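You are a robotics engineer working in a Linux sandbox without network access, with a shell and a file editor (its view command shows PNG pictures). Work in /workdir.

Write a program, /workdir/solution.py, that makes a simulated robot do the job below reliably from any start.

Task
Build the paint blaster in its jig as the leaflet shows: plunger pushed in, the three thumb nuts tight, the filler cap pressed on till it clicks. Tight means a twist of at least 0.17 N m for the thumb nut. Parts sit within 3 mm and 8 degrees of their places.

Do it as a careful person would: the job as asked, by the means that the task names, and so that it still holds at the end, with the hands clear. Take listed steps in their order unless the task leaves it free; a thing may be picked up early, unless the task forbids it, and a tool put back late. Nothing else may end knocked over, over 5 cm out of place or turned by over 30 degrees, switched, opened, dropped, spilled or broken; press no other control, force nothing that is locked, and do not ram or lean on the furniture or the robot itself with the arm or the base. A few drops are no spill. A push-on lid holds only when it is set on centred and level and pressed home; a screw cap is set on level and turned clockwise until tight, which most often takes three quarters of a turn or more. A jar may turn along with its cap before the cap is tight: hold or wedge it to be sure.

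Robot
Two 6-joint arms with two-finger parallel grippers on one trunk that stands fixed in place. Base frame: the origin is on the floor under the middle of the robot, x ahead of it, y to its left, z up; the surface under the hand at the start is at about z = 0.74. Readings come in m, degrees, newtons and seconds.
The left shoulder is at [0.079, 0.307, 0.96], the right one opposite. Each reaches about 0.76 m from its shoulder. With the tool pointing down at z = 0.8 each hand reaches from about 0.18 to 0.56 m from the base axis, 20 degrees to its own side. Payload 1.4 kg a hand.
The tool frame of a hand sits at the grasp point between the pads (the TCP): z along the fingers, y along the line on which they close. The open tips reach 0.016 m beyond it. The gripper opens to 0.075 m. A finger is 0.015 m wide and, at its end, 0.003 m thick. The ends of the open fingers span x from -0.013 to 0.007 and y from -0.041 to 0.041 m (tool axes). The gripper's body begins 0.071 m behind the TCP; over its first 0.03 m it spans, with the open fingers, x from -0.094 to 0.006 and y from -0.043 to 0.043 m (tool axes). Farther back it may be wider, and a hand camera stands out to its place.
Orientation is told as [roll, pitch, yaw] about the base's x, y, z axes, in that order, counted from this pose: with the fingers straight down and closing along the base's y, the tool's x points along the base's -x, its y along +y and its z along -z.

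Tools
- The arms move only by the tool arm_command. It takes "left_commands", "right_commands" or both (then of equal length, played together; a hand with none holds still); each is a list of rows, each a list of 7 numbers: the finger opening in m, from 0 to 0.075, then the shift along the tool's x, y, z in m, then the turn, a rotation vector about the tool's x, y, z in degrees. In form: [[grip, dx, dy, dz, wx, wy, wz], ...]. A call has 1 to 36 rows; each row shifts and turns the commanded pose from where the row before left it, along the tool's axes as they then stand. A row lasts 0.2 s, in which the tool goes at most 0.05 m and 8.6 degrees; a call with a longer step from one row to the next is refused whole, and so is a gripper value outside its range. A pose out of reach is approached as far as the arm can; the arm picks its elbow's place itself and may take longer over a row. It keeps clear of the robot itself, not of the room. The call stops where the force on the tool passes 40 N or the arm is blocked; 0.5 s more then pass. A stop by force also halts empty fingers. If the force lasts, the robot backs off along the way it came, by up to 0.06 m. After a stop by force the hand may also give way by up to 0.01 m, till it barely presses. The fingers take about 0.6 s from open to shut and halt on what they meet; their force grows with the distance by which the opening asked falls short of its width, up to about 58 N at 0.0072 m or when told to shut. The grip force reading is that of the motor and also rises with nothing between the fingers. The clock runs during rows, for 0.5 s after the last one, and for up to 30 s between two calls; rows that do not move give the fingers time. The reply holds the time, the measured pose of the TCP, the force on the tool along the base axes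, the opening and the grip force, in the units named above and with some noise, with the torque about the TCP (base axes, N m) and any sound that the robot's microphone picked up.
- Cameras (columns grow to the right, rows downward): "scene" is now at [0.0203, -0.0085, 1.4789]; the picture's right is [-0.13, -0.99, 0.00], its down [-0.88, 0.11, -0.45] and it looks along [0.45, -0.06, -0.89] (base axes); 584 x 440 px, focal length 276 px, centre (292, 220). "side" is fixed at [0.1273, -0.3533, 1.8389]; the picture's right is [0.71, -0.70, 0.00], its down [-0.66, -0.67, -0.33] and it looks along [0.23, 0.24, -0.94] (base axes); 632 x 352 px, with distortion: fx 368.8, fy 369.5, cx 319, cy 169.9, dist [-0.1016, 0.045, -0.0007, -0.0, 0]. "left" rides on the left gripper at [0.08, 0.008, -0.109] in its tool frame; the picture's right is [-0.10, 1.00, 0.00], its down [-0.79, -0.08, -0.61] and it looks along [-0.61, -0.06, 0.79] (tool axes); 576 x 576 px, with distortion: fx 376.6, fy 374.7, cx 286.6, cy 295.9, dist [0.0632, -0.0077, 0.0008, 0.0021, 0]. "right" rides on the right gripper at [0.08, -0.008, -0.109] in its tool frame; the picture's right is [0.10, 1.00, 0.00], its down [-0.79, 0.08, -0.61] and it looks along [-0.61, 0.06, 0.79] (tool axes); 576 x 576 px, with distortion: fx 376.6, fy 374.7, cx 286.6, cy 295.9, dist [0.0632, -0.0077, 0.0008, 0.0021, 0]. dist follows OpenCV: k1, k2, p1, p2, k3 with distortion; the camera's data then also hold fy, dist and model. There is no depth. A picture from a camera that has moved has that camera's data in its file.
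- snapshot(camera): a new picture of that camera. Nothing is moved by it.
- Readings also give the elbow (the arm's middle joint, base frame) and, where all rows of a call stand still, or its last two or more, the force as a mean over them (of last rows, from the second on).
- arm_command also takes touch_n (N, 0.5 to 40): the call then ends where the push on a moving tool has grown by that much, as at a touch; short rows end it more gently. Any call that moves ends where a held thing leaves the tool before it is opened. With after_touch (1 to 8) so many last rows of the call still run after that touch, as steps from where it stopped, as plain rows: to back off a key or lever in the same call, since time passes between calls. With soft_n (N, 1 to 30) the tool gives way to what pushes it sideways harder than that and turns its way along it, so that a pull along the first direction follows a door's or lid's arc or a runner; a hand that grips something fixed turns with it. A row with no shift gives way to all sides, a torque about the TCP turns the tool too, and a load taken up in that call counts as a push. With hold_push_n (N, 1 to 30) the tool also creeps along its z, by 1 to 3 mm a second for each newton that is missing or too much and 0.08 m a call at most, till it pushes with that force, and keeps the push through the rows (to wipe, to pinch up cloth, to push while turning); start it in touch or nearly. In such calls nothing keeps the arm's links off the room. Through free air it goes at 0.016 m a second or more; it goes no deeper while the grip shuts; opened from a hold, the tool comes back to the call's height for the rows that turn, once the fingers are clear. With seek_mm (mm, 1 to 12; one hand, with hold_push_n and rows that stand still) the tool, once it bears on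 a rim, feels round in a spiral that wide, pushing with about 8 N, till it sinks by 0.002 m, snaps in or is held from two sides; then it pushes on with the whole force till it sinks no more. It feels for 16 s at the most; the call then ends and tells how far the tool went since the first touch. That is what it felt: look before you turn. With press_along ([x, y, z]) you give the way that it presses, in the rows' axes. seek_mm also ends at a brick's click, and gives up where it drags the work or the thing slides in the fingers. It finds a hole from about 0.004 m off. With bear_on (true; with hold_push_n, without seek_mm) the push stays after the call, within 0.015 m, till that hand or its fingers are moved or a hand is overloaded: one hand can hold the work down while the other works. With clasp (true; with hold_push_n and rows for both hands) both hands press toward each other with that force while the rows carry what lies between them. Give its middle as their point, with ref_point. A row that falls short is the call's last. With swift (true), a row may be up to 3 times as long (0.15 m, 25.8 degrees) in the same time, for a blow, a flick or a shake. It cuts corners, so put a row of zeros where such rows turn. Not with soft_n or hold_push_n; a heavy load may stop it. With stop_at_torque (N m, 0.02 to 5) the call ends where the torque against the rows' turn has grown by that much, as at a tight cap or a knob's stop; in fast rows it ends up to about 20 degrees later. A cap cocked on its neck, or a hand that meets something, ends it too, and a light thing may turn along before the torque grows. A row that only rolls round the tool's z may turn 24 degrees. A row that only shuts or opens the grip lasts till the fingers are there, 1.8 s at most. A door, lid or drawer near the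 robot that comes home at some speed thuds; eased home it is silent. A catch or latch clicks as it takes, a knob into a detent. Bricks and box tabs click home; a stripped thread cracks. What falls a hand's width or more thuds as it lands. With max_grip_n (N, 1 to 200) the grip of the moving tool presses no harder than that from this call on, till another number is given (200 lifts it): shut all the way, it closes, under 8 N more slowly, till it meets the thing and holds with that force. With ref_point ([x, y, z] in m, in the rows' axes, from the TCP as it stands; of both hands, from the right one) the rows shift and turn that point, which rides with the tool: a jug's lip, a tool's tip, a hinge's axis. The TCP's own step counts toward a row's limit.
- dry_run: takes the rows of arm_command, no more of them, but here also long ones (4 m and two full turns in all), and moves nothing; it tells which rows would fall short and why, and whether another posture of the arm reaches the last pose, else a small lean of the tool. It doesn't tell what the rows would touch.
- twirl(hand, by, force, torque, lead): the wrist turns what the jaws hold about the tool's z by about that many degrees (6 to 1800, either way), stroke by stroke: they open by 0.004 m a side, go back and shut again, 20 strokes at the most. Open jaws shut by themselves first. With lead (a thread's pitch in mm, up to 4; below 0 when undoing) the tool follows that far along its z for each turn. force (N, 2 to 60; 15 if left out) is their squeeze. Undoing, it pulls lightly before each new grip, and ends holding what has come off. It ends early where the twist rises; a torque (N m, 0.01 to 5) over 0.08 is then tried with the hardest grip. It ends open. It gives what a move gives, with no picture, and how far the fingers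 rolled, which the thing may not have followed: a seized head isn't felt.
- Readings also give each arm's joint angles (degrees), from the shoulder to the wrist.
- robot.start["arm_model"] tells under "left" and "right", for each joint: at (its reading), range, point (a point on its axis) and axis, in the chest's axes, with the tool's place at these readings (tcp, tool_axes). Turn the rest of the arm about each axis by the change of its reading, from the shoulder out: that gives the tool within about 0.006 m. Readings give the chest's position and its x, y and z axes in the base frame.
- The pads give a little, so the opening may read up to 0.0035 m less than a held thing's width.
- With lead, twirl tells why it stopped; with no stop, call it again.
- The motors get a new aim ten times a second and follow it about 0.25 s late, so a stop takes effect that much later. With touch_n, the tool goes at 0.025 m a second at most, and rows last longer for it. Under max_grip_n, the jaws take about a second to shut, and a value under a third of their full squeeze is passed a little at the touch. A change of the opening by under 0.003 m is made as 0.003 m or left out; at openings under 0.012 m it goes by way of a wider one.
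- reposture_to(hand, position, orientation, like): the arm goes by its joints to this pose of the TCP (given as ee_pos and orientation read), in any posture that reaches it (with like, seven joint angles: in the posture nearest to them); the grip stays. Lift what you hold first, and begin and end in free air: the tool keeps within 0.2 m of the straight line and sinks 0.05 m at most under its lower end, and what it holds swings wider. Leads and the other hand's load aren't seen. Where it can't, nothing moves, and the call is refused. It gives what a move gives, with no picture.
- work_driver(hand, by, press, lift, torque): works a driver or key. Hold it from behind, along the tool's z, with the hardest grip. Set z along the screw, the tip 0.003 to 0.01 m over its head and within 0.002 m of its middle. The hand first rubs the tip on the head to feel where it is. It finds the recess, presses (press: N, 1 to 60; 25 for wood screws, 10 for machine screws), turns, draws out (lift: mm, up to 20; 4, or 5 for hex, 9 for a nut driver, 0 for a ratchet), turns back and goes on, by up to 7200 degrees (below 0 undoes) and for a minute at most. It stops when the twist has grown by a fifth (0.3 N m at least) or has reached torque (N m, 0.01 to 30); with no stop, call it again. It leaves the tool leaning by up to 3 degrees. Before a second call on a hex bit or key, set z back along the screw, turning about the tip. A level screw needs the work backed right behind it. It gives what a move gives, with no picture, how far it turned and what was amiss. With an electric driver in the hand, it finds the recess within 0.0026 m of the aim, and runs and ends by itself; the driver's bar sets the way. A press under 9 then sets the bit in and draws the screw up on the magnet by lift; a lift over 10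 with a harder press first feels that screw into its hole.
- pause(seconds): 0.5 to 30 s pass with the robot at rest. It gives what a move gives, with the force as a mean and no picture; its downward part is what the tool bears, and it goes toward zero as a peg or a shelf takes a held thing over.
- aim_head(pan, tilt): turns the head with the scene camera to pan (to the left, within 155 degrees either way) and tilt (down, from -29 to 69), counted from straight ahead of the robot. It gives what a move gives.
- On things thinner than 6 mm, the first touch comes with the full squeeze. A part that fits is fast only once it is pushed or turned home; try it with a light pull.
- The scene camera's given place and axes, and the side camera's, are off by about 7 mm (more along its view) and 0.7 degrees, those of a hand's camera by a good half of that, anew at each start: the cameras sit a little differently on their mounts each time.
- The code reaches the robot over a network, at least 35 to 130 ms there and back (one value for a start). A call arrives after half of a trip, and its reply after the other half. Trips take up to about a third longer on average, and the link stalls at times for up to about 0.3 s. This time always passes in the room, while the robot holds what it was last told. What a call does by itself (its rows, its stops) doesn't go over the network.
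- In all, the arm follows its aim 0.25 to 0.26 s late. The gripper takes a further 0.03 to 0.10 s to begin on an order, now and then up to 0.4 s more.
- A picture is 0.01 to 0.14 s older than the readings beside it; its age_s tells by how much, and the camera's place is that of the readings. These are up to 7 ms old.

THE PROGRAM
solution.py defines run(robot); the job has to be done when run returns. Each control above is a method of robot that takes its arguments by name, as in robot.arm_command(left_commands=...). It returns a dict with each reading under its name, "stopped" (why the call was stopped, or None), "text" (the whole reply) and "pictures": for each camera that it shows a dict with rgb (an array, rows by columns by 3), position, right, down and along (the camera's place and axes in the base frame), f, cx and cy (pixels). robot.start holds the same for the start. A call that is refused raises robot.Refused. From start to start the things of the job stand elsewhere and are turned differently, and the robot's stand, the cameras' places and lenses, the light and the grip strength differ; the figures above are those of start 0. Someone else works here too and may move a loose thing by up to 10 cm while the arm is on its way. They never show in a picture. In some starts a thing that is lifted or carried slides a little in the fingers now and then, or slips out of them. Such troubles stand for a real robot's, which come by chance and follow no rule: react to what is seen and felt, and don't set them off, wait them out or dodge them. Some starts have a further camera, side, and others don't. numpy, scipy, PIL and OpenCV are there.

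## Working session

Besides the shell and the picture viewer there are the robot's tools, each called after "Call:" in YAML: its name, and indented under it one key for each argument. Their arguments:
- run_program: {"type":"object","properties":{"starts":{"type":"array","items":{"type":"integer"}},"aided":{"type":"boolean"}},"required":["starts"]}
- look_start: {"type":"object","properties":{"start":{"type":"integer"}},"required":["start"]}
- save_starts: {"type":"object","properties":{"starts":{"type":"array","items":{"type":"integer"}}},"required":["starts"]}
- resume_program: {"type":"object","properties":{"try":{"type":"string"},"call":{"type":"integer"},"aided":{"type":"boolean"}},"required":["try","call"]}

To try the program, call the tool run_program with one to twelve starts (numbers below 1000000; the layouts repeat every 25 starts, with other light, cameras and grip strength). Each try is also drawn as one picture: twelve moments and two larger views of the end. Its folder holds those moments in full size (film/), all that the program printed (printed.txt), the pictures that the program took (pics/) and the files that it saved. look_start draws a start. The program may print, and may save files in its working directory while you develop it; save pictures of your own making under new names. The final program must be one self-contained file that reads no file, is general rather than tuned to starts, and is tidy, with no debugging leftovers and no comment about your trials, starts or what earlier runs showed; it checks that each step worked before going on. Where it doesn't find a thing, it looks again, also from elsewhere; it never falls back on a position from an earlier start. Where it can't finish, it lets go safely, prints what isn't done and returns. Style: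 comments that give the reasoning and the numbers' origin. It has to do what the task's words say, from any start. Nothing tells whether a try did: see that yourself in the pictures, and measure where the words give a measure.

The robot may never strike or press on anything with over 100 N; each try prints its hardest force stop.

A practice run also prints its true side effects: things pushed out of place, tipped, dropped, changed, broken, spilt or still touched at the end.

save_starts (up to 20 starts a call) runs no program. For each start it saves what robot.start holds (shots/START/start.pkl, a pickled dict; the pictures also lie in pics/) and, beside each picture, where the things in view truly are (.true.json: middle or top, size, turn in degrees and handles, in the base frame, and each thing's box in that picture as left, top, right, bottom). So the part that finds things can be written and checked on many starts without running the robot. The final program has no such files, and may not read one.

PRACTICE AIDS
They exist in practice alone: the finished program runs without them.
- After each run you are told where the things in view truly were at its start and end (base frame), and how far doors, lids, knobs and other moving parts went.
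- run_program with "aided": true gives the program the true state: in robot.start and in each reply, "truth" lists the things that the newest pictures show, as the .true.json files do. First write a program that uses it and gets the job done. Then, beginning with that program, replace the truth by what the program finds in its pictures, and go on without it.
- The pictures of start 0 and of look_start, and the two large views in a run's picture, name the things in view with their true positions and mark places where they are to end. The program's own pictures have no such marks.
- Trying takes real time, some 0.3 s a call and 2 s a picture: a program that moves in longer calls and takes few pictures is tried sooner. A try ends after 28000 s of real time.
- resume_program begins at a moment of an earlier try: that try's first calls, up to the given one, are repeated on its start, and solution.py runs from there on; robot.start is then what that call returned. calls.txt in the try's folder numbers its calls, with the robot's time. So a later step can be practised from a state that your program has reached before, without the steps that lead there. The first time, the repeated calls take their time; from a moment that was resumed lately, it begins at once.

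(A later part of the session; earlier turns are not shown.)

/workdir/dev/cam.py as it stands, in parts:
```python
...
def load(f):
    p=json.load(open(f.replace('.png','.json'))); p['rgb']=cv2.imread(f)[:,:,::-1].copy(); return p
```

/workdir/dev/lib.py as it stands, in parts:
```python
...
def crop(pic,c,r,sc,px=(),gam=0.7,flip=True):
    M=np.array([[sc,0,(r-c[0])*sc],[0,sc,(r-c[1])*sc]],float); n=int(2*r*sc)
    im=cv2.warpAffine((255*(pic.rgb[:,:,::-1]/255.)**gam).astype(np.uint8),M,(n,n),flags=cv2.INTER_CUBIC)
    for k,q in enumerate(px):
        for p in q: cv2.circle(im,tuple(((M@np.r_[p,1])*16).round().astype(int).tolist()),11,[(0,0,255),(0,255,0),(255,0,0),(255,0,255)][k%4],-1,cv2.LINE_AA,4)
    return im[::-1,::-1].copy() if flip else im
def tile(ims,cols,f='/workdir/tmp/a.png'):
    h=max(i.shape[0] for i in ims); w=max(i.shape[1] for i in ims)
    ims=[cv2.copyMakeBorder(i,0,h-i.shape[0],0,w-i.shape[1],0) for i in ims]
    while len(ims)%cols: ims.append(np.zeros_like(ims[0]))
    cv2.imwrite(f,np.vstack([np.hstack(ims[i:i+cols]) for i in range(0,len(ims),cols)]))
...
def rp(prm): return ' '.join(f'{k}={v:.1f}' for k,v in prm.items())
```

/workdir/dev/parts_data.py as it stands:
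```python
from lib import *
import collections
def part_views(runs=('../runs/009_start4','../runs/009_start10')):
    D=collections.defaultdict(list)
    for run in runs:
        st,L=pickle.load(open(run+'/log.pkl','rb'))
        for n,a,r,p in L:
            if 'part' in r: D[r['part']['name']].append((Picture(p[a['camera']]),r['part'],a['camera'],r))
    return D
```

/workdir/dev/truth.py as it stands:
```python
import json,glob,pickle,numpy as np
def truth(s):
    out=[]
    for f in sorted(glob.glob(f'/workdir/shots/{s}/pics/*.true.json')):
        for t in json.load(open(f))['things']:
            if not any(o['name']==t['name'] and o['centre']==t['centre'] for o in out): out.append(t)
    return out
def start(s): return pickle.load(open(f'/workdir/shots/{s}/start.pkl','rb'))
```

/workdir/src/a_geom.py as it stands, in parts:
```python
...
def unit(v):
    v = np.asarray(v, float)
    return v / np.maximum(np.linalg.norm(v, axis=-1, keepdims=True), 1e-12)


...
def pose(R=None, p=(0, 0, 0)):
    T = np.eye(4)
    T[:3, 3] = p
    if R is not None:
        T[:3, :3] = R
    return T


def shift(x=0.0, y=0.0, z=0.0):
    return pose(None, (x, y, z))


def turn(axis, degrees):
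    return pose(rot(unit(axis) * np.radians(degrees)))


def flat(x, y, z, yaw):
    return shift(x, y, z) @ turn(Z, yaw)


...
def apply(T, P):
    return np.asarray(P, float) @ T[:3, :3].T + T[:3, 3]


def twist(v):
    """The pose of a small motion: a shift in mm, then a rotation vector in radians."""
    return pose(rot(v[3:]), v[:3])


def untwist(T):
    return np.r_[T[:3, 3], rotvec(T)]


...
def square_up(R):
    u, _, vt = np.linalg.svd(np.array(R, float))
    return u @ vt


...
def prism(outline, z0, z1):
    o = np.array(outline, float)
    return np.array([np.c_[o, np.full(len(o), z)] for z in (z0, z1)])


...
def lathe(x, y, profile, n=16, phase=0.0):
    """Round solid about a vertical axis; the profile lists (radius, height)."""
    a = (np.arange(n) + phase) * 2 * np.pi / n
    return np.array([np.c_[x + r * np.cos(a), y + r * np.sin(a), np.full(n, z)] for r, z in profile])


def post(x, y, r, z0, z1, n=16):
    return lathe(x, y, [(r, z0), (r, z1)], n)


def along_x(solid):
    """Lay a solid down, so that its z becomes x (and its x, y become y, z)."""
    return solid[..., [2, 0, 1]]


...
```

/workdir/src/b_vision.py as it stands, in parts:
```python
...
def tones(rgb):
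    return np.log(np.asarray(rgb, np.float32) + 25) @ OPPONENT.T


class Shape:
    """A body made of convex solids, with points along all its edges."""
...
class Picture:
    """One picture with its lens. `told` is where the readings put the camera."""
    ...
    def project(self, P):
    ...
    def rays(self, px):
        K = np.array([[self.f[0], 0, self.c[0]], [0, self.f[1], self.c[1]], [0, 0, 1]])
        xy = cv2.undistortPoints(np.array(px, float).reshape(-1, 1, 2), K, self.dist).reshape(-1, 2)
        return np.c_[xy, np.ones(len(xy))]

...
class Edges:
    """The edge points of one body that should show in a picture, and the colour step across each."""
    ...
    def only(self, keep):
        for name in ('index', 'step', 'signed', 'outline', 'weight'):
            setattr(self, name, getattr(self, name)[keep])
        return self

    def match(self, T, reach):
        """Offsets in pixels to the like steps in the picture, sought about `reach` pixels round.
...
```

```bash
cd /workdir/dev; cat > t.py <<'E'
from parts_data import *
D=part_views(('../runs/011_start4',))
ims=[]
for pic,t,h,_ in D['gripper']:
    ims.append(cv2.resize((255*(pic.rgb[::-1,::-1,::-1][200:,60:-60]/255.)**0.6).astype(np.uint8),None,fx=1.08,fy=1.08))
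tile(ims,4)
E
python3 t.py
```

```text
(no output)
```

View /workdir/tmp/a.png

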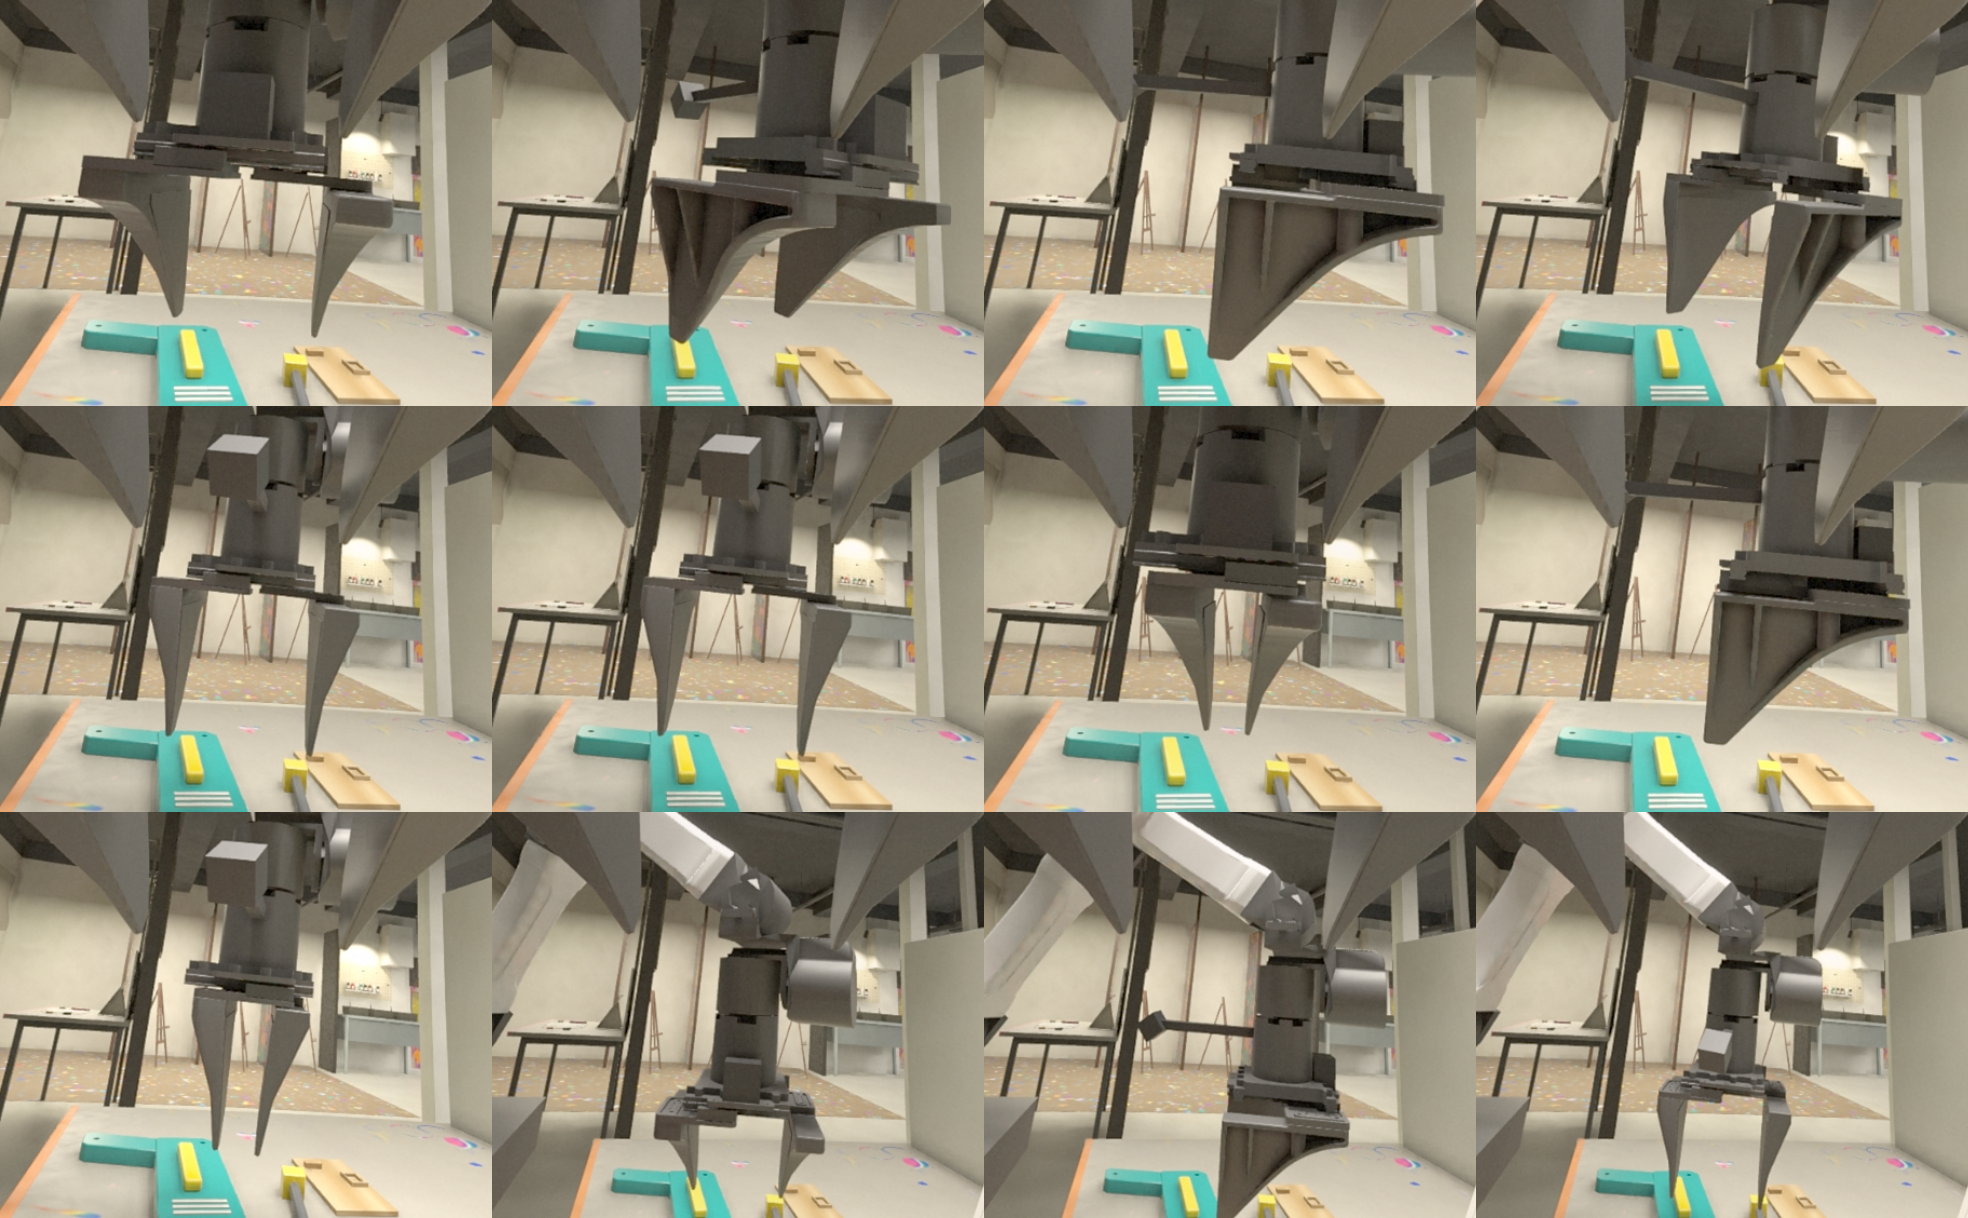

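```bash
cd /workdir/dev; cat >> lib.py <<'E'
def reading(r,h):
    return pose(Rotation.from_euler('xyz',r[h+'_orientation'],degrees=True).as_matrix()@np.diag([-1,1,-1]),np.array(r[h+'_ee_pos'])*1000)
def slide(pic,sh,T,R=40,others=(),up=None,keep=None,blur=1.5):
    """best image-plane shift of the model; returns the moved pose and its score"""
    e=Edges(pic,sh,T,others,T[:3,2] if up is None else up); e.only(e.outline)
    if keep is not None: e.only(keep(sh.points[e.index]))
    if len(e.index)<5: return T,0
    e.only(np.arange(len(e.index))[::max(1,len(e.index)//120)])
    P=apply(T,sh.points[e.index]); px=pic.project(P); t=unit(pic.project(P+0.1*sh.tangents[e.index]@T[:3,:3].T)-px); n=np.c_[-t[:,1],t[:,0]]
    tn=cv2.GaussianBlur(tones(pic.rgb),(0,0),blur); gy,gx=np.gradient(tn,axis=(0,1))
    d=np.mgrid[-R:R+1:2,-R:R+1:2].reshape(2,-1).T; q=np.clip((px[None]+d[:,None]).round().astype(int),0,pic.size-1)
    a=gx[q[...,1],q[...,0]]; b=gy[q[...,1],q[...,0]]; g=a*n[:,:1]+b*n[:,1:]; whole=np.sqrt((a*a+b*b).sum(2))
    al=np.where(e.signed,np.maximum((g*e.step).sum(2),0),np.linalg.norm(g,axis=2)); v=(al/(whole+1e-6))**3*al/(al+0.02)
    s=v.mean(1); k=s.argmax(); c=px.mean(0); r=unit(pic.rays([c,c+d[k]])); return pose(rot(np.cross(r[0],r[1])))@T,s[k]
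def bundle2(fn,prm,free,views,Ts,sig,pri=2.0,step=2.0):
    """views: dict(pic, g(group), arg, up, keep, mask); Ts: {group: [T, T0, weights]}"""
    m=len(free); G_=list(Ts); N=m+6*len(G_); H=np.zeros((N,N)); b=np.zeros(N); res=[]; cache={}
    for j,g in enumerate(G_):
        ix=np.arange(m+6*j,m+6*j+6); T,T0,pw=Ts[g]; H[ix,ix]+=np.r_[[.02]*3,[20]*3]+pw; b[ix]-=pw*untwist(inv(T0)@T)
    for v in views:
        arg=v.get('arg',()); 
        if arg not in cache:
            sh=Shape(fn(prm,*arg),step); dV=[]
            for k in free:
                q=dict(prm); q[k]+=0.05; dV.append((np.vstack([s.reshape(-1,3) for s,_ in fn(q,*arg)])-sh.verts)/0.05)
            cache[arg]=sh,np.array(dV).reshape(m,len(sh.verts),3)
        sh,dV=cache[arg]; j=G_.index(v['g']); ix=np.r_[:m,m+6*j:m+6*j+6]; T=Ts[v['g']][0]; pic=v['pic']
        e=Edges(pic,sh,T,v.get('others',()),v.get('up',T[:3,2]))
        if v.get('keep'): e.only(v['keep'](sh.points[e.index]))
        if v.get('outline'): e.only(e.outline)
        if v.get('mask') is not None:
            px=pic.project(apply(T,sh.points[e.index])).round().astype(int); e.only(~v['mask'][px[:,1],px[:,0]])
        i=e.index; v['px']=pic.project(apply(T,sh.points[i]))
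        if len(i)==0: res.append((0,0)); continue
        o,w,G=e.match(T,sig); q=w.mean(); w=w*e.weight; P=sh.points[i]
        f=sh.frac[i][None,:,None]; dP=dV[:,sh.ends[i,0]]*(1-f)+dV[:,sh.ends[i,1]]*f
        J=np.c_[(dP*G).sum(2).T,G,np.cross(P,G)]
        H[np.ix_(ix,ix)]+=J.T@(J*w[:,None]); b[ix]+=J.T@(w*o); res.append((np.sqrt((w*o*o).sum()/max(w.sum(),1e-9)),q))
    H[np.arange(m),np.arange(m)]+=4/pri**2
    d=np.linalg.solve(H,b)
    for k,x in zip(free,d): prm[k]+=x
    for j,g in enumerate(G_): Ts[g][0]=Ts[g][0]@twist(d[m+6*j:m+6*j+6])
    return np.array(res)
MOUNT={h:pose(square_up(np.array([[s*.0965,.9953,0],[-.7870,s*.0763,-.6122],[-.6093,s*.059,.7907]]).T),(80,-8*s,-109.4)) for h,s in (('left',-1),('right',1))}
E
cat > fingerfit.py <<'E'
from parts_data import *
from truth import start
def fingers(p,w):
    g=type('o',(),p); out=[]
    for s in (1,-1):
        ring=lambda z,x0,x1,t0,t1:[(x0,s*(w/2+g.e),z),(x1,s*(w/2+g.e),z),(x1,s*(w/2+t1),z),(x0,s*(w/2+t0),z)]
        a,b,c,d=ring(16,g.a0,g.a1,g.at,g.at),ring(-8,g.m0,g.m1,g.mt,g.mt),ring(-36,g.b0,g.b1,g.bt,g.bt),ring(-66,-80,g.c1,g.ct,g.ct)
        out+=[(np.array([a,b]),'finger'),(np.array([b,c]),'finger'),(np.array([c,d]),'finger')]
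    return out
if __name__=='__main__':
    prm=dict(a0=-2,a1=7,at=3,m0=-22,m1=6.5,mt=8,b0=-48,b1=6,bt=15,c1=6,ct=28,e=0)
    views=[];Ts={}; pw=np.r_[[1/16]*3,[1/0.02**2]*3]*0.3
    low=lambda P:P[:,2]>-35
    for run in ('008_start1','008_start10'):
        st,L=pickle.load(open(f'../runs/{run}/log.pkl','rb'))
        for h,r,p in [(a['camera'],r,Picture(p[a['camera']])) for n,a,r,p in L if n=='snapshot'][-6:]:
            T=inv(MOUNT[h]); views.append(dict(pic=p,g=run,arg=(round(r[h+'_gripper_width']*1000,1),),up=-T[:3,2],keep=low,outline=True)); Ts[run]=[T,T,pw]
    for s in range(16):
        st=start(s)
        for h in ('left','right'):
            T=inv(MOUNT[h]); views.append(dict(pic=Picture(st['pictures'][h]),g=(s,h),arg=(74.9,),up=-T[:3,2],keep=low,outline=True)); Ts[s,h]=[T,T,pw]
    n=len(views)
    for k,(pic,t,h,r) in enumerate(part_views(('../runs/011_start4',))['gripper'][:9]):
        w=round(r['left_gripper_width']*1000,1); T=inv(pic.told)@reading(r,'left'); T,sc=slide(pic,Shape(fingers(prm,w)),T,50,up=-T[:3,2],keep=low,blur=2.5)
        views.append(dict(pic=pic,g=k,arg=(w,),up=-T[:3,2],keep=low,outline=True)); Ts[k]=[T,T,np.r_[[.001]*3,[20]*3]]
    for sg in (10,8,6,5,4,3,3): r=bundle2(fingers,prm,[],views,Ts,sg)
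    for sg in (3,3,2,2,2,1.5,1.5,1.5,1,1,1,1): r=bundle2(fingers,prm,[k for k in prm if k not in('c1','ct','a1')],views,Ts,sg)
    print(r.T,rp(prm))
    E=np.array([untwist(inv(t[1])@t[0])*[1,1,1,57.3,57.3,57.3] for g,t in Ts.items() if not isinstance(g,int)]); print(E[:2],E.mean(0),E.std(0))
    for g in ('008_start1','008_start10'): print(untwist(Ts[g][1]@inv(Ts[g][0]))*[1,1,1,57.3,57.3,57.3])
    ims=[crop(v['pic'],v['px'].mean(0),130,1.8,[v['px']]) for v in (views[0],views[3],views[n-1],views[n-2],views[n],views[n+2],views[n+3],views[n+8])]
    tile(ims,4); pickle.dump((prm,Ts),open('../tmp/finger.pkl','wb'))
E
python3 fingerfit.py
```

```text
[[0.51 0.6  0.72 0.76 0.92 0.59 0.46 0.58 0.64 0.77 1.05 0.48 0.33 0.36 0.37 0.29 0.41 0.31 0.28 0.35 0.36 0.37 0.33 0.34 0.33 0.31 0.38 0.36 0.34 0.32 0.34 0.32 0.4
  0.36 0.39 0.35 0.36 0.36 0.32 0.37 0.38 0.36 0.33 0.36 0.55 0.6  0.46 0.55 0.35 0.35 0.53 0.53 0.45]
 [0.24 0.18 0.18 0.23 0.13 0.29 0.52 0.44 0.41 0.25 0.1  0.58 0.82 0.85 0.88 0.93 0.84 0.92 0.91 0.9  0.89 0.89 0.89 0.9  0.85 0.9  0.88 0.84 0.87 0.93 0.88 0.89 0.89
  0.87 0.85 0.91 0.88 0.88 0.87 0.89 0.87 0.84 0.9  0.88 0.72 0.7  0.71 0.73 0.9  0.9  0.81 0.74 0.85]] a0=-5.3 a1=7.0 at=2.8 m0=-22.9 m1=7.2 mt=6.7 b0=-39.8 b1=9.9 bt=15.2 c1=6.0 ct=28.0 e=0.0
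[[-1.66 -0.78  5.47  3.24  1.    6.05]
 [ 4.91 -3.03 -4.02  0.35  0.66 -0.04]] [-1.36 -0.43 -0.14  0.15  0.8   0.2 ] [3.79 1.95 3.84 0.59 0.25 1.13]
[-14.05  -0.78  -4.65  -1.31   6.18  -2.87]
[ 2.78 -0.22  5.93 -0.62  0.3   0.28]
```

View /workdir/tmp/a.png

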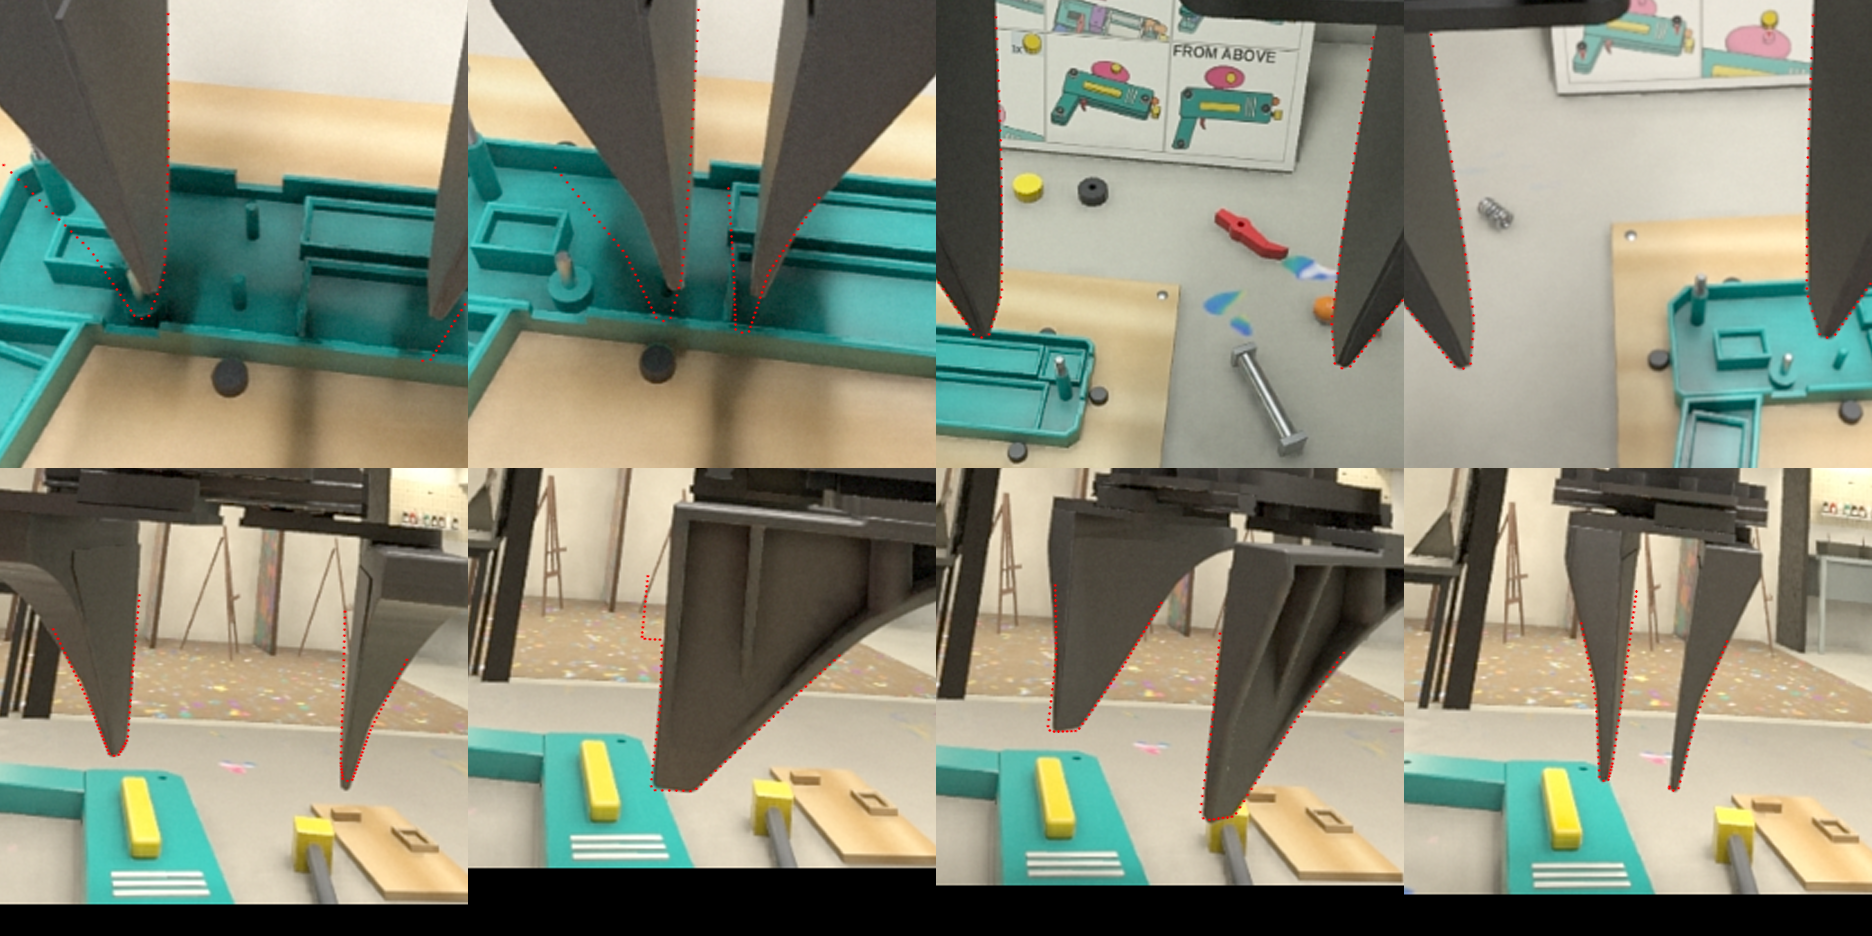

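```bash
cd /workdir/dev; cat > fingerfit.py <<'E'
from parts_data import *
from truth import start
ZS=(16,4,-8,-22,-36,-66)
def fingers(p,w):
    out=[]
    for s in (1,-1):
        R=[[(p[f'x{i}'],s*(w/2+p[f'e{i}']),z),(p[f'X{i}'],s*(w/2+p[f'E{i}']),z),(p[f'X{i}'],s*(w/2+p[f'T{i}']),z),(p[f'x{i}'],s*(w/2+p[f't{i}']),z)] for i,z in enumerate(ZS)]
        out+=[(np.array(R[i:i+2]),'finger') for i in range(len(R)-1)]
    return out
if __name__=='__main__':
    prm={}
    for i,z in enumerate(ZS):
        x=np.interp(-z,[-16,8,36,66],[-3.5,-23,-46,-80]); t=np.interp(-z,[-16,8,36,66],[2.8,6.7,15,28])
        prm.update({f'x{i}':x,f'X{i}':6,f'e{i}':0,f'E{i}':0,f't{i}':t,f'T{i}':t})
    views=[];Ts={}; pw=np.r_[[1/16]*3,[1/0.01**2]*3]*0.5
    low=lambda P:P[:,2]>-35
    for run in ('008_start1','008_start10'):
        st,L=pickle.load(open(f'../runs/{run}/log.pkl','rb'))
        for h,r,p in [(a['camera'],r,Picture(p[a['camera']])) for n,a,r,p in L if n=='snapshot'][-6:]:
            T=inv(MOUNT[h]); w=round(r[h+'_gripper_width']*1000,1)
            if w>10: views.append(dict(pic=p,g=run,arg=(w,),up=-T[:3,2],keep=low,outline=True))
        Ts[run]=[slide(p,Shape(fingers(prm,w)),T,24,up=-T[:3,2],keep=low)[0],T,pw]
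    for s in range(16):
        st=start(s)
        for h in ('left','right'):
            T=inv(MOUNT[h]); views.append(dict(pic=Picture(st['pictures'][h]),g=(s,h),arg=(74.9,),up=-T[:3,2],keep=low,outline=True)); Ts[s,h]=[T,T,pw]
    n=len(views)
    for k,(pic,t,h,r) in enumerate(part_views(('../runs/011_start4',))['gripper'][:9]):
        w=round(r['left_gripper_width']*1000,1); T=inv(pic.told)@reading(r,'left'); T,sc=slide(pic,Shape(fingers(prm,w)),T,50,up=-T[:3,2],keep=low,blur=2.5)
        views+=[dict(pic=pic,g=k,arg=(w,),up=-T[:3,2],keep=low,outline=True)]*3; Ts[k]=[T,T,np.r_[[.001]*3,[200]*3]]
    for sg in (8,6,5,4,3,3): r=bundle2(fingers,prm,[],views,Ts,sg)
    for sg in (3,3,2,2,2,2,2,1.5,1.5,1.5,1.5,1.5,1,1,1,1,1,1,1): r=bundle2(fingers,prm,[k for k in prm if k[1]!='5' and k not in('X0','e0','E0')],views,Ts,sg,pri=0.7)
    print(r[:12].T,r[n::3].T,r[12:n].mean(0),rp(prm))
    E=np.array([untwist(inv(t[1])@t[0])*[1,1,1,57.3,57.3,57.3] for g,t in Ts.items() if not isinstance(g,int)]); print(E[:2],E[2::2].mean(0),E[3::2].mean(0),E.std(0))
    for g in ('008_start1','008_start10'): print(untwist(Ts[g][1]@inv(Ts[g][0]))*[1,1,1,57.3,57.3,57.3])
    ims=[crop(v['pic'],v['px'].mean(0),110,2.2,[v['px']]) for v in (views[1],views[3],views[8],views[n-2],views[n],views[n+6],views[n+9],views[n+24])]
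    tile(ims,4); pickle.dump((prm,Ts),open('../tmp/finger.pkl','wb'))
E
time python3 fingerfit.py
```

```text
[[0.28 0.28 0.29 0.37 0.25 0.25 0.26 0.4  0.39 0.36 0.18 0.19]
 [0.49 0.44 0.4  0.38 0.47 0.6  0.46 0.49 0.31 0.63 0.83 0.87]] [[0.2  0.17 0.16 0.14 0.15 0.15 0.24 0.15 0.19]
 [0.9  0.91 0.95 0.95 0.93 0.92 0.92 0.96 0.93]] [0.18 0.91] x0=-4.9 X0=6.0 e0=0.0 E0=0.0 t0=2.8 T0=2.7 x1=-15.9 X1=6.1 e1=-0.0 E1=-0.1 t1=4.9 T1=4.9 x2=-26.7 X2=5.9 e2=0.6 E2=0.5 t2=6.6 T2=7.0 x3=-39.3 X3=6.0 e3=1.5 E3=1.3 t3=11.8 T3=12.0 x4=-52.6 X4=5.9 e4=2.5 E4=1.7 t4=18.8 T4=18.3 x5=-80.0 X5=6.0 e5=0.0 E5=0.0 t5=28.0 T5=28.0
[[-6.16 -3.58 -0.15 -0.26 -0.26  0.13]
 [ 5.71 -3.02 -3.57  0.32  0.03  0.34]] [ 0.56 -0.16 -0.94  0.02  0.03 -0.09] [-1.67 -0.52  0.9   0.06  0.05  0.13] [3.92 2.02 3.76 0.25 0.17 0.27]
[ 4.42 -3.99 -3.42  0.28 -0.11 -0.25]
[ 2.52  2.08  6.1   0.    0.46 -0.07]
real	0m8.828s
user	0m8.365s
sys	0m0.472s
```

View /workdir/tmp/a.png

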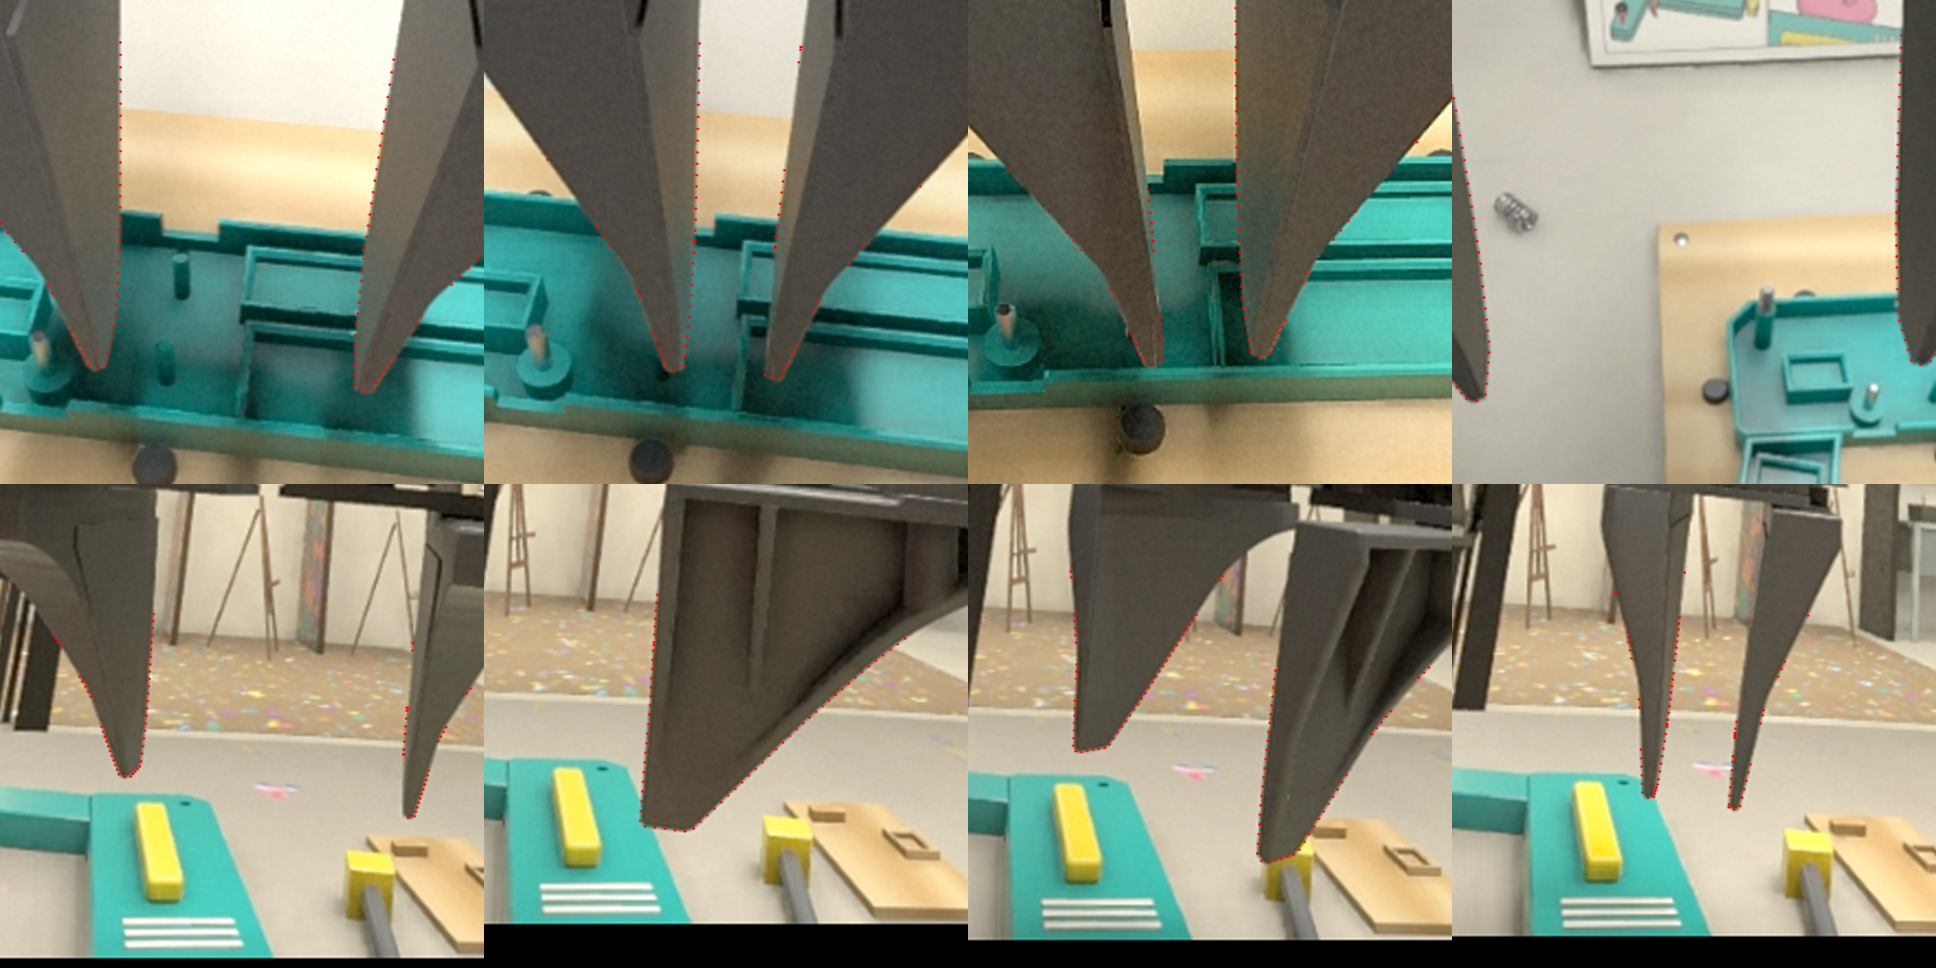

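```bash
cd /workdir/dev
cat > partfit.py <<'E'
from parts_data import *
import fingerfit as ff
FP=pickle.load(open('../tmp/finger.pkl','rb'))[0]; FING=Shape(ff.fingers(FP,75))
def rod(y,z,profile,n=16): return along_x(lathe(y,z,profile,n))
def rounded(a,b,h,r):
    c=np.radians(np.concatenate([90*k+np.array([0,30,60,90]) for k in range(4)])); s=np.repeat([(1,1),(-1,1),(-1,-1),(1,-1)],4,0)
    return np.array([np.c_[s*(a-r,b-r)+r*max(np.cos(t),0.01)*np.c_[np.cos(c),np.sin(c)],np.full(16,z+r*np.sin(t))] for t,z in [(np.radians(t),r) for t in(-90,-60,-30,0)]+[(np.radians(t),h-r) for t in(0,30,60,90)]])
def G(p): return type('o',(),p)
def chamber(p): g=G(p); return [(rounded(g.a,g.b,g.h,g.r),'blue')]
def valve(p):
    g=G(p); return [(prism([(g.x0,-g.b+g.c),(g.x0+g.c,-g.b),(g.x1,-g.b),(g.x1,g.b),(g.x0+g.c,g.b),(g.x0,g.b-g.c)],0,g.h),'purple')]+[(post(g.hx,y,g.hr,g.h-1,g.h+.1),'hole') for y in(g.h1,g.h2)]+[(rod(y,g.nz,[(g.nr,g.x1),(g.nr,g.nx)],12),'metal') for y in(g.n1,g.n2)]
def cylinder(p):
    g=G(p); return [(box(-g.L,-g.L+g.t,-g.a,g.a,0,2*g.a),'white'),(box(g.L-g.t,g.L,-g.a,g.a,0,2*g.a),'white'),(rod(0,g.a,[(g.r,-g.L+g.t),(g.r,g.L-g.t)],24),'white'),(rod(0,g.a,[(g.br,g.L-1),(g.br,g.L+.1)]),'hole')]
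def barrel(p):
    g=G(p); return [(box(-g.L,-g.L+g.t,-g.a,g.a,0,2*g.a),'metal'),(box(g.L-g.t,g.L,-g.a,g.a,0,2*g.a),'metal'),(rod(0,g.a,[(g.r,-g.L+g.t),(g.r,g.L-g.t)]),'metal')]
def plunger(p):
    g=G(p); return [(box(g.k,48,-g.a,g.a,11-g.a,11+g.a),'yellow'),(rod(0,11,[(g.r-1,-48),(g.r,-47),(g.r,g.k)]),'rod')]
def nozzle(p):
    g=G(p); return [(box(-22.5,g.c,-g.a,g.a,0,2*g.a),'orange'),(rod(0,g.a,[(g.r,g.c),(g.r,g.x1)]),'orange'),(rod(0,g.a,[(g.R,g.x1),(g.R,g.x2),(g.r3,g.x3)]),'orange')]
def trigger(p):
    g=G(p); return [(post(0,0,g.R,0,g.h),'red'),(post(0,0,g.r,g.h-1,g.h+.1,12),'hole'),(prism([(g.a0,0),(g.a1,0),(g.a2,g.ay),(g.a3,g.ay)],0,g.h),'red'),
      (prism([(g.b0,0),(g.b3,g.b3y),(g.b2,g.b2y),(g.b1,0)],0,g.h),'red'),(prism([(g.b3,g.b3y),(g.c0,g.c0y),(g.c1,g.c1y),(g.b2,g.b2y)],0,g.h),'red')]
def tank(p):
    g=G(p); t=np.radians(np.linspace(-84,84,13)); e=rod(0,0,np.c_[np.cos(t),np.sin(t)],20)*(g.a,g.b,g.c)+(0,g.y,g.z)
    return [(e,'pink'),(post(g.fx,g.fy,g.fr,g.z,g.fz),'pink'),(box(g.x0,g.x1,g.y0,g.y1,g.z0,g.z1),'pink'),(box(g.x0,g.x1,g.y2,g.y3,g.z0,g.z1),'pink'),
      (rod((g.x0+g.x1)/-2,(g.z0+g.z1)/2,[(g.nr,g.y1),(g.nr,g.y3+5)])[...,[1,0,2]]*(-1,1,1),'pink')]
def nut(p): g=G(p); return [(post(0,0,g.R,0,g.h,24),'black'),(post(0,0,g.r,g.h-1,g.h+.1),'hole')]
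def cap(p): g=G(p); return [(post(0,0,g.R,0,g.h,24),'yellow')]
def cover(p):
    g=G(p); body=[(4,0),(220-5.8,0),(220,5.8),(220,65),(215,70),(12,70),(0,58),(0,4)]; grip=[(4,0),(-13,-74.2),(-8.3,-80),(19.8,-80),(26.8,-74.1),(43.7,0)]
    return [(prism(body,0,g.h),'teal'),(prism(grip,0,g.h),'teal'),(box(g.x0,g.x1,g.y0,g.y1,g.h,g.rz),'yellow')]+[(post(x,y,g.r,g.h-1,g.h+.1,12),'hole') for x,y in((g.ax,g.ay),(g.bx,g.by),(g.cx,g.cy))]+[(box(g.sx+k*g.sd,g.sx+k*g.sd+g.sw,g.s0,g.s1,g.h-1,g.h+.3),'white') for k in range(3)]
M={'air chamber':(chamber,dict(a=11,b=21,h=26,r=4.5),['b'],(0,0,-13)),
 'valve block':(valve,dict(x0=-17.5,x1=12.5,b=25,c=4,h=25,hx=-2.5,h1=-15,h2=15,hr=2.8,nz=14,nr=3,nx=17.5,n1=-14,n2=17),['x0','b'],(0,0,-12.5)),
 'pump cylinder':(cylinder,dict(L=40,t=5,a=14,r=12.5,br=6),['L'],(0,0,-14)),
 'blaster barrel':(barrel,dict(L=37,t=4,a=8,r=6),['L'],(0,0,-8)),
 'blaster plunger':(plunger,dict(k=32,a=11,r=5),[],(0,0,-11)),
 'nozzle':(nozzle,dict(c=-3.5,a=9,r=6,R=9,x1=8,x2=15,x3=22.5,r3=4),['x3'],(0,0,-9)),
 'blaster trigger':(trigger,dict(R=7,r=2.7,h=12,a0=-5.5,a1=5.5,a2=4,a3=-4,ay=22,b0=-6,b1=6,b2=2,b2y=-26,b3=-5,b3y=-28,c0=3,c0y=-40,c1=8,c1y=-40),['h'],(-1,9.5,-6)),
 'blaster tank':(tank,dict(a=48,b=25,c=17,y=6,z=17,fx=17,fy=8,fr=7.5,fz=42,x0=-24,x1=0,y0=-31,y1=-28,y2=-23,y3=-20,z0=5,z1=29,nr=7),['a','y','z'],(0,0,-21)),
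 'thumb nut':(nut,dict(R=11.7,h=11,r=3.3),['R'],(0,0,-5.5)),
 'filler cap':(cap,dict(R=11.3,h=12),['R'],(0,0,-6)),
 'blaster cover':(cover,dict(h=18,x0=55,x1=145,y0=28,y1=42,rz=27,r=3.8,ax=17,ay=54,bx=206,by=34,cx=9,cy=-66,sx=160,sd=9,sw=4,s0=12,s1=58),[],(-103.5,5,-13.5))}
if __name__=='__main__':
  D=part_views(); D2=part_views(('../runs/010_start10',)); D['blaster trigger']=D2['blaster trigger']; D['pump cylinder']+=D2['pump cylinder']
  ims=[]
  for name in [n for n in M if any(a in n for a in sys.argv[1:])]:
    fn,prm,fix,off=M[name]; views=[]; Ts={}
    for j,(pic,t,h,r) in enumerate(D[name]):
        if pic.rgb[:250].mean()<40: continue
        fg=[(FING,inv(MOUNT[h]))]; best=(None,-1)
        for dy in(-4,0,4):
          for ty in ((0,) if 'plunger' not in name else (-t['tilt'],)):
            T=inv(pic.told)@flat(*np.array(t['centre'])*1000,t['yaw']+dy)@turn(Y,ty)@shift(*off)
            c=slide(pic,Shape(fn(prm)),T,60,fg,blur=2)
            if c[1]>best[1]: best=c
        T=best[0]; views.append(dict(pic=pic,g=j,others=fg)); Ts[j]=[T,T,np.r_[[.01]*3,[1000]*3]]
    for sg in (5,4,3,3): r=bundle2(fn,prm,[],views,Ts,sg,step=1.5)
    for sg in (4,4,3,3,3,2,2,2,2,1.5,1.5,1.5,1.5,1,1,1,1,1,1): r=bundle2(fn,prm,[k for k in prm if k not in fix],views,Ts,sg,pri=1,step=1.5)
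    print(name,rp(prm),'\n',r.T)
    for v in views[:4]:
        rr=np.ptp(v['px'],axis=0).max()*0.58; ims.append(crop(v['pic'],(v['px'].min(0)+v['px'].max(0))/2,rr,200/rr,[v['px']]))
  tile(ims,5)
E
time python3 partfit.py chamber valve cylinder nozzle trigger
```

```text
air chamber a=11.0 b=21.0 h=28.4 r=4.9 
 [[0.32 0.29 0.16 0.28]
 [0.6  0.68 0.93 0.66]]
valve block x0=-17.5 x1=12.3 b=25.0 c=3.9 h=23.3 hx=-2.3 h1=-15.0 h2=14.9 hr=2.8 nz=13.0 nr=2.4 nx=17.1 n1=-15.0 n2=14.6 
 [[0.39 0.43 0.28 0.31 0.41]
 [0.5  0.44 0.73 0.69 0.47]]
pump cylinder L=40.0 t=5.9 a=14.2 r=14.3 br=6.0 
 [[0.41 0.68 0.41 0.38 0.4  0.41 0.62 0.41 0.42 0.49]
 [0.16 0.31 0.57 0.26 0.35 0.17 0.34 0.4  0.26 0.2 ]]
nozzle c=-3.0 a=9.0 r=5.7 R=8.8 x1=8.3 x2=15.2 x3=22.5 r3=4.6 
 [[0.52 0.36 0.4  0.39]
 [0.44 0.58 0.49 0.63]]
blaster trigger R=8.5 r=2.6 h=12.0 a0=-5.2 a1=5.7 a2=3.1 a3=-4.9 ay=22.9 b0=-6.1 b1=7.0 b2=1.8 b2y=-27.1 b3=-6.2 b3y=-29.3 c0=2.1 c0y=-40.9 c1=8.1 c1y=-42.9 
 [[0.23 0.4  0.38 0.32 0.36 0.22 0.43 0.37 0.32 0.33]
 [0.77 0.53 0.69 0.77 0.58 0.78 0.53 0.69 0.8  0.59]]
real	0m10.009s
user	0m9.276s
sys	0m0.858s
```

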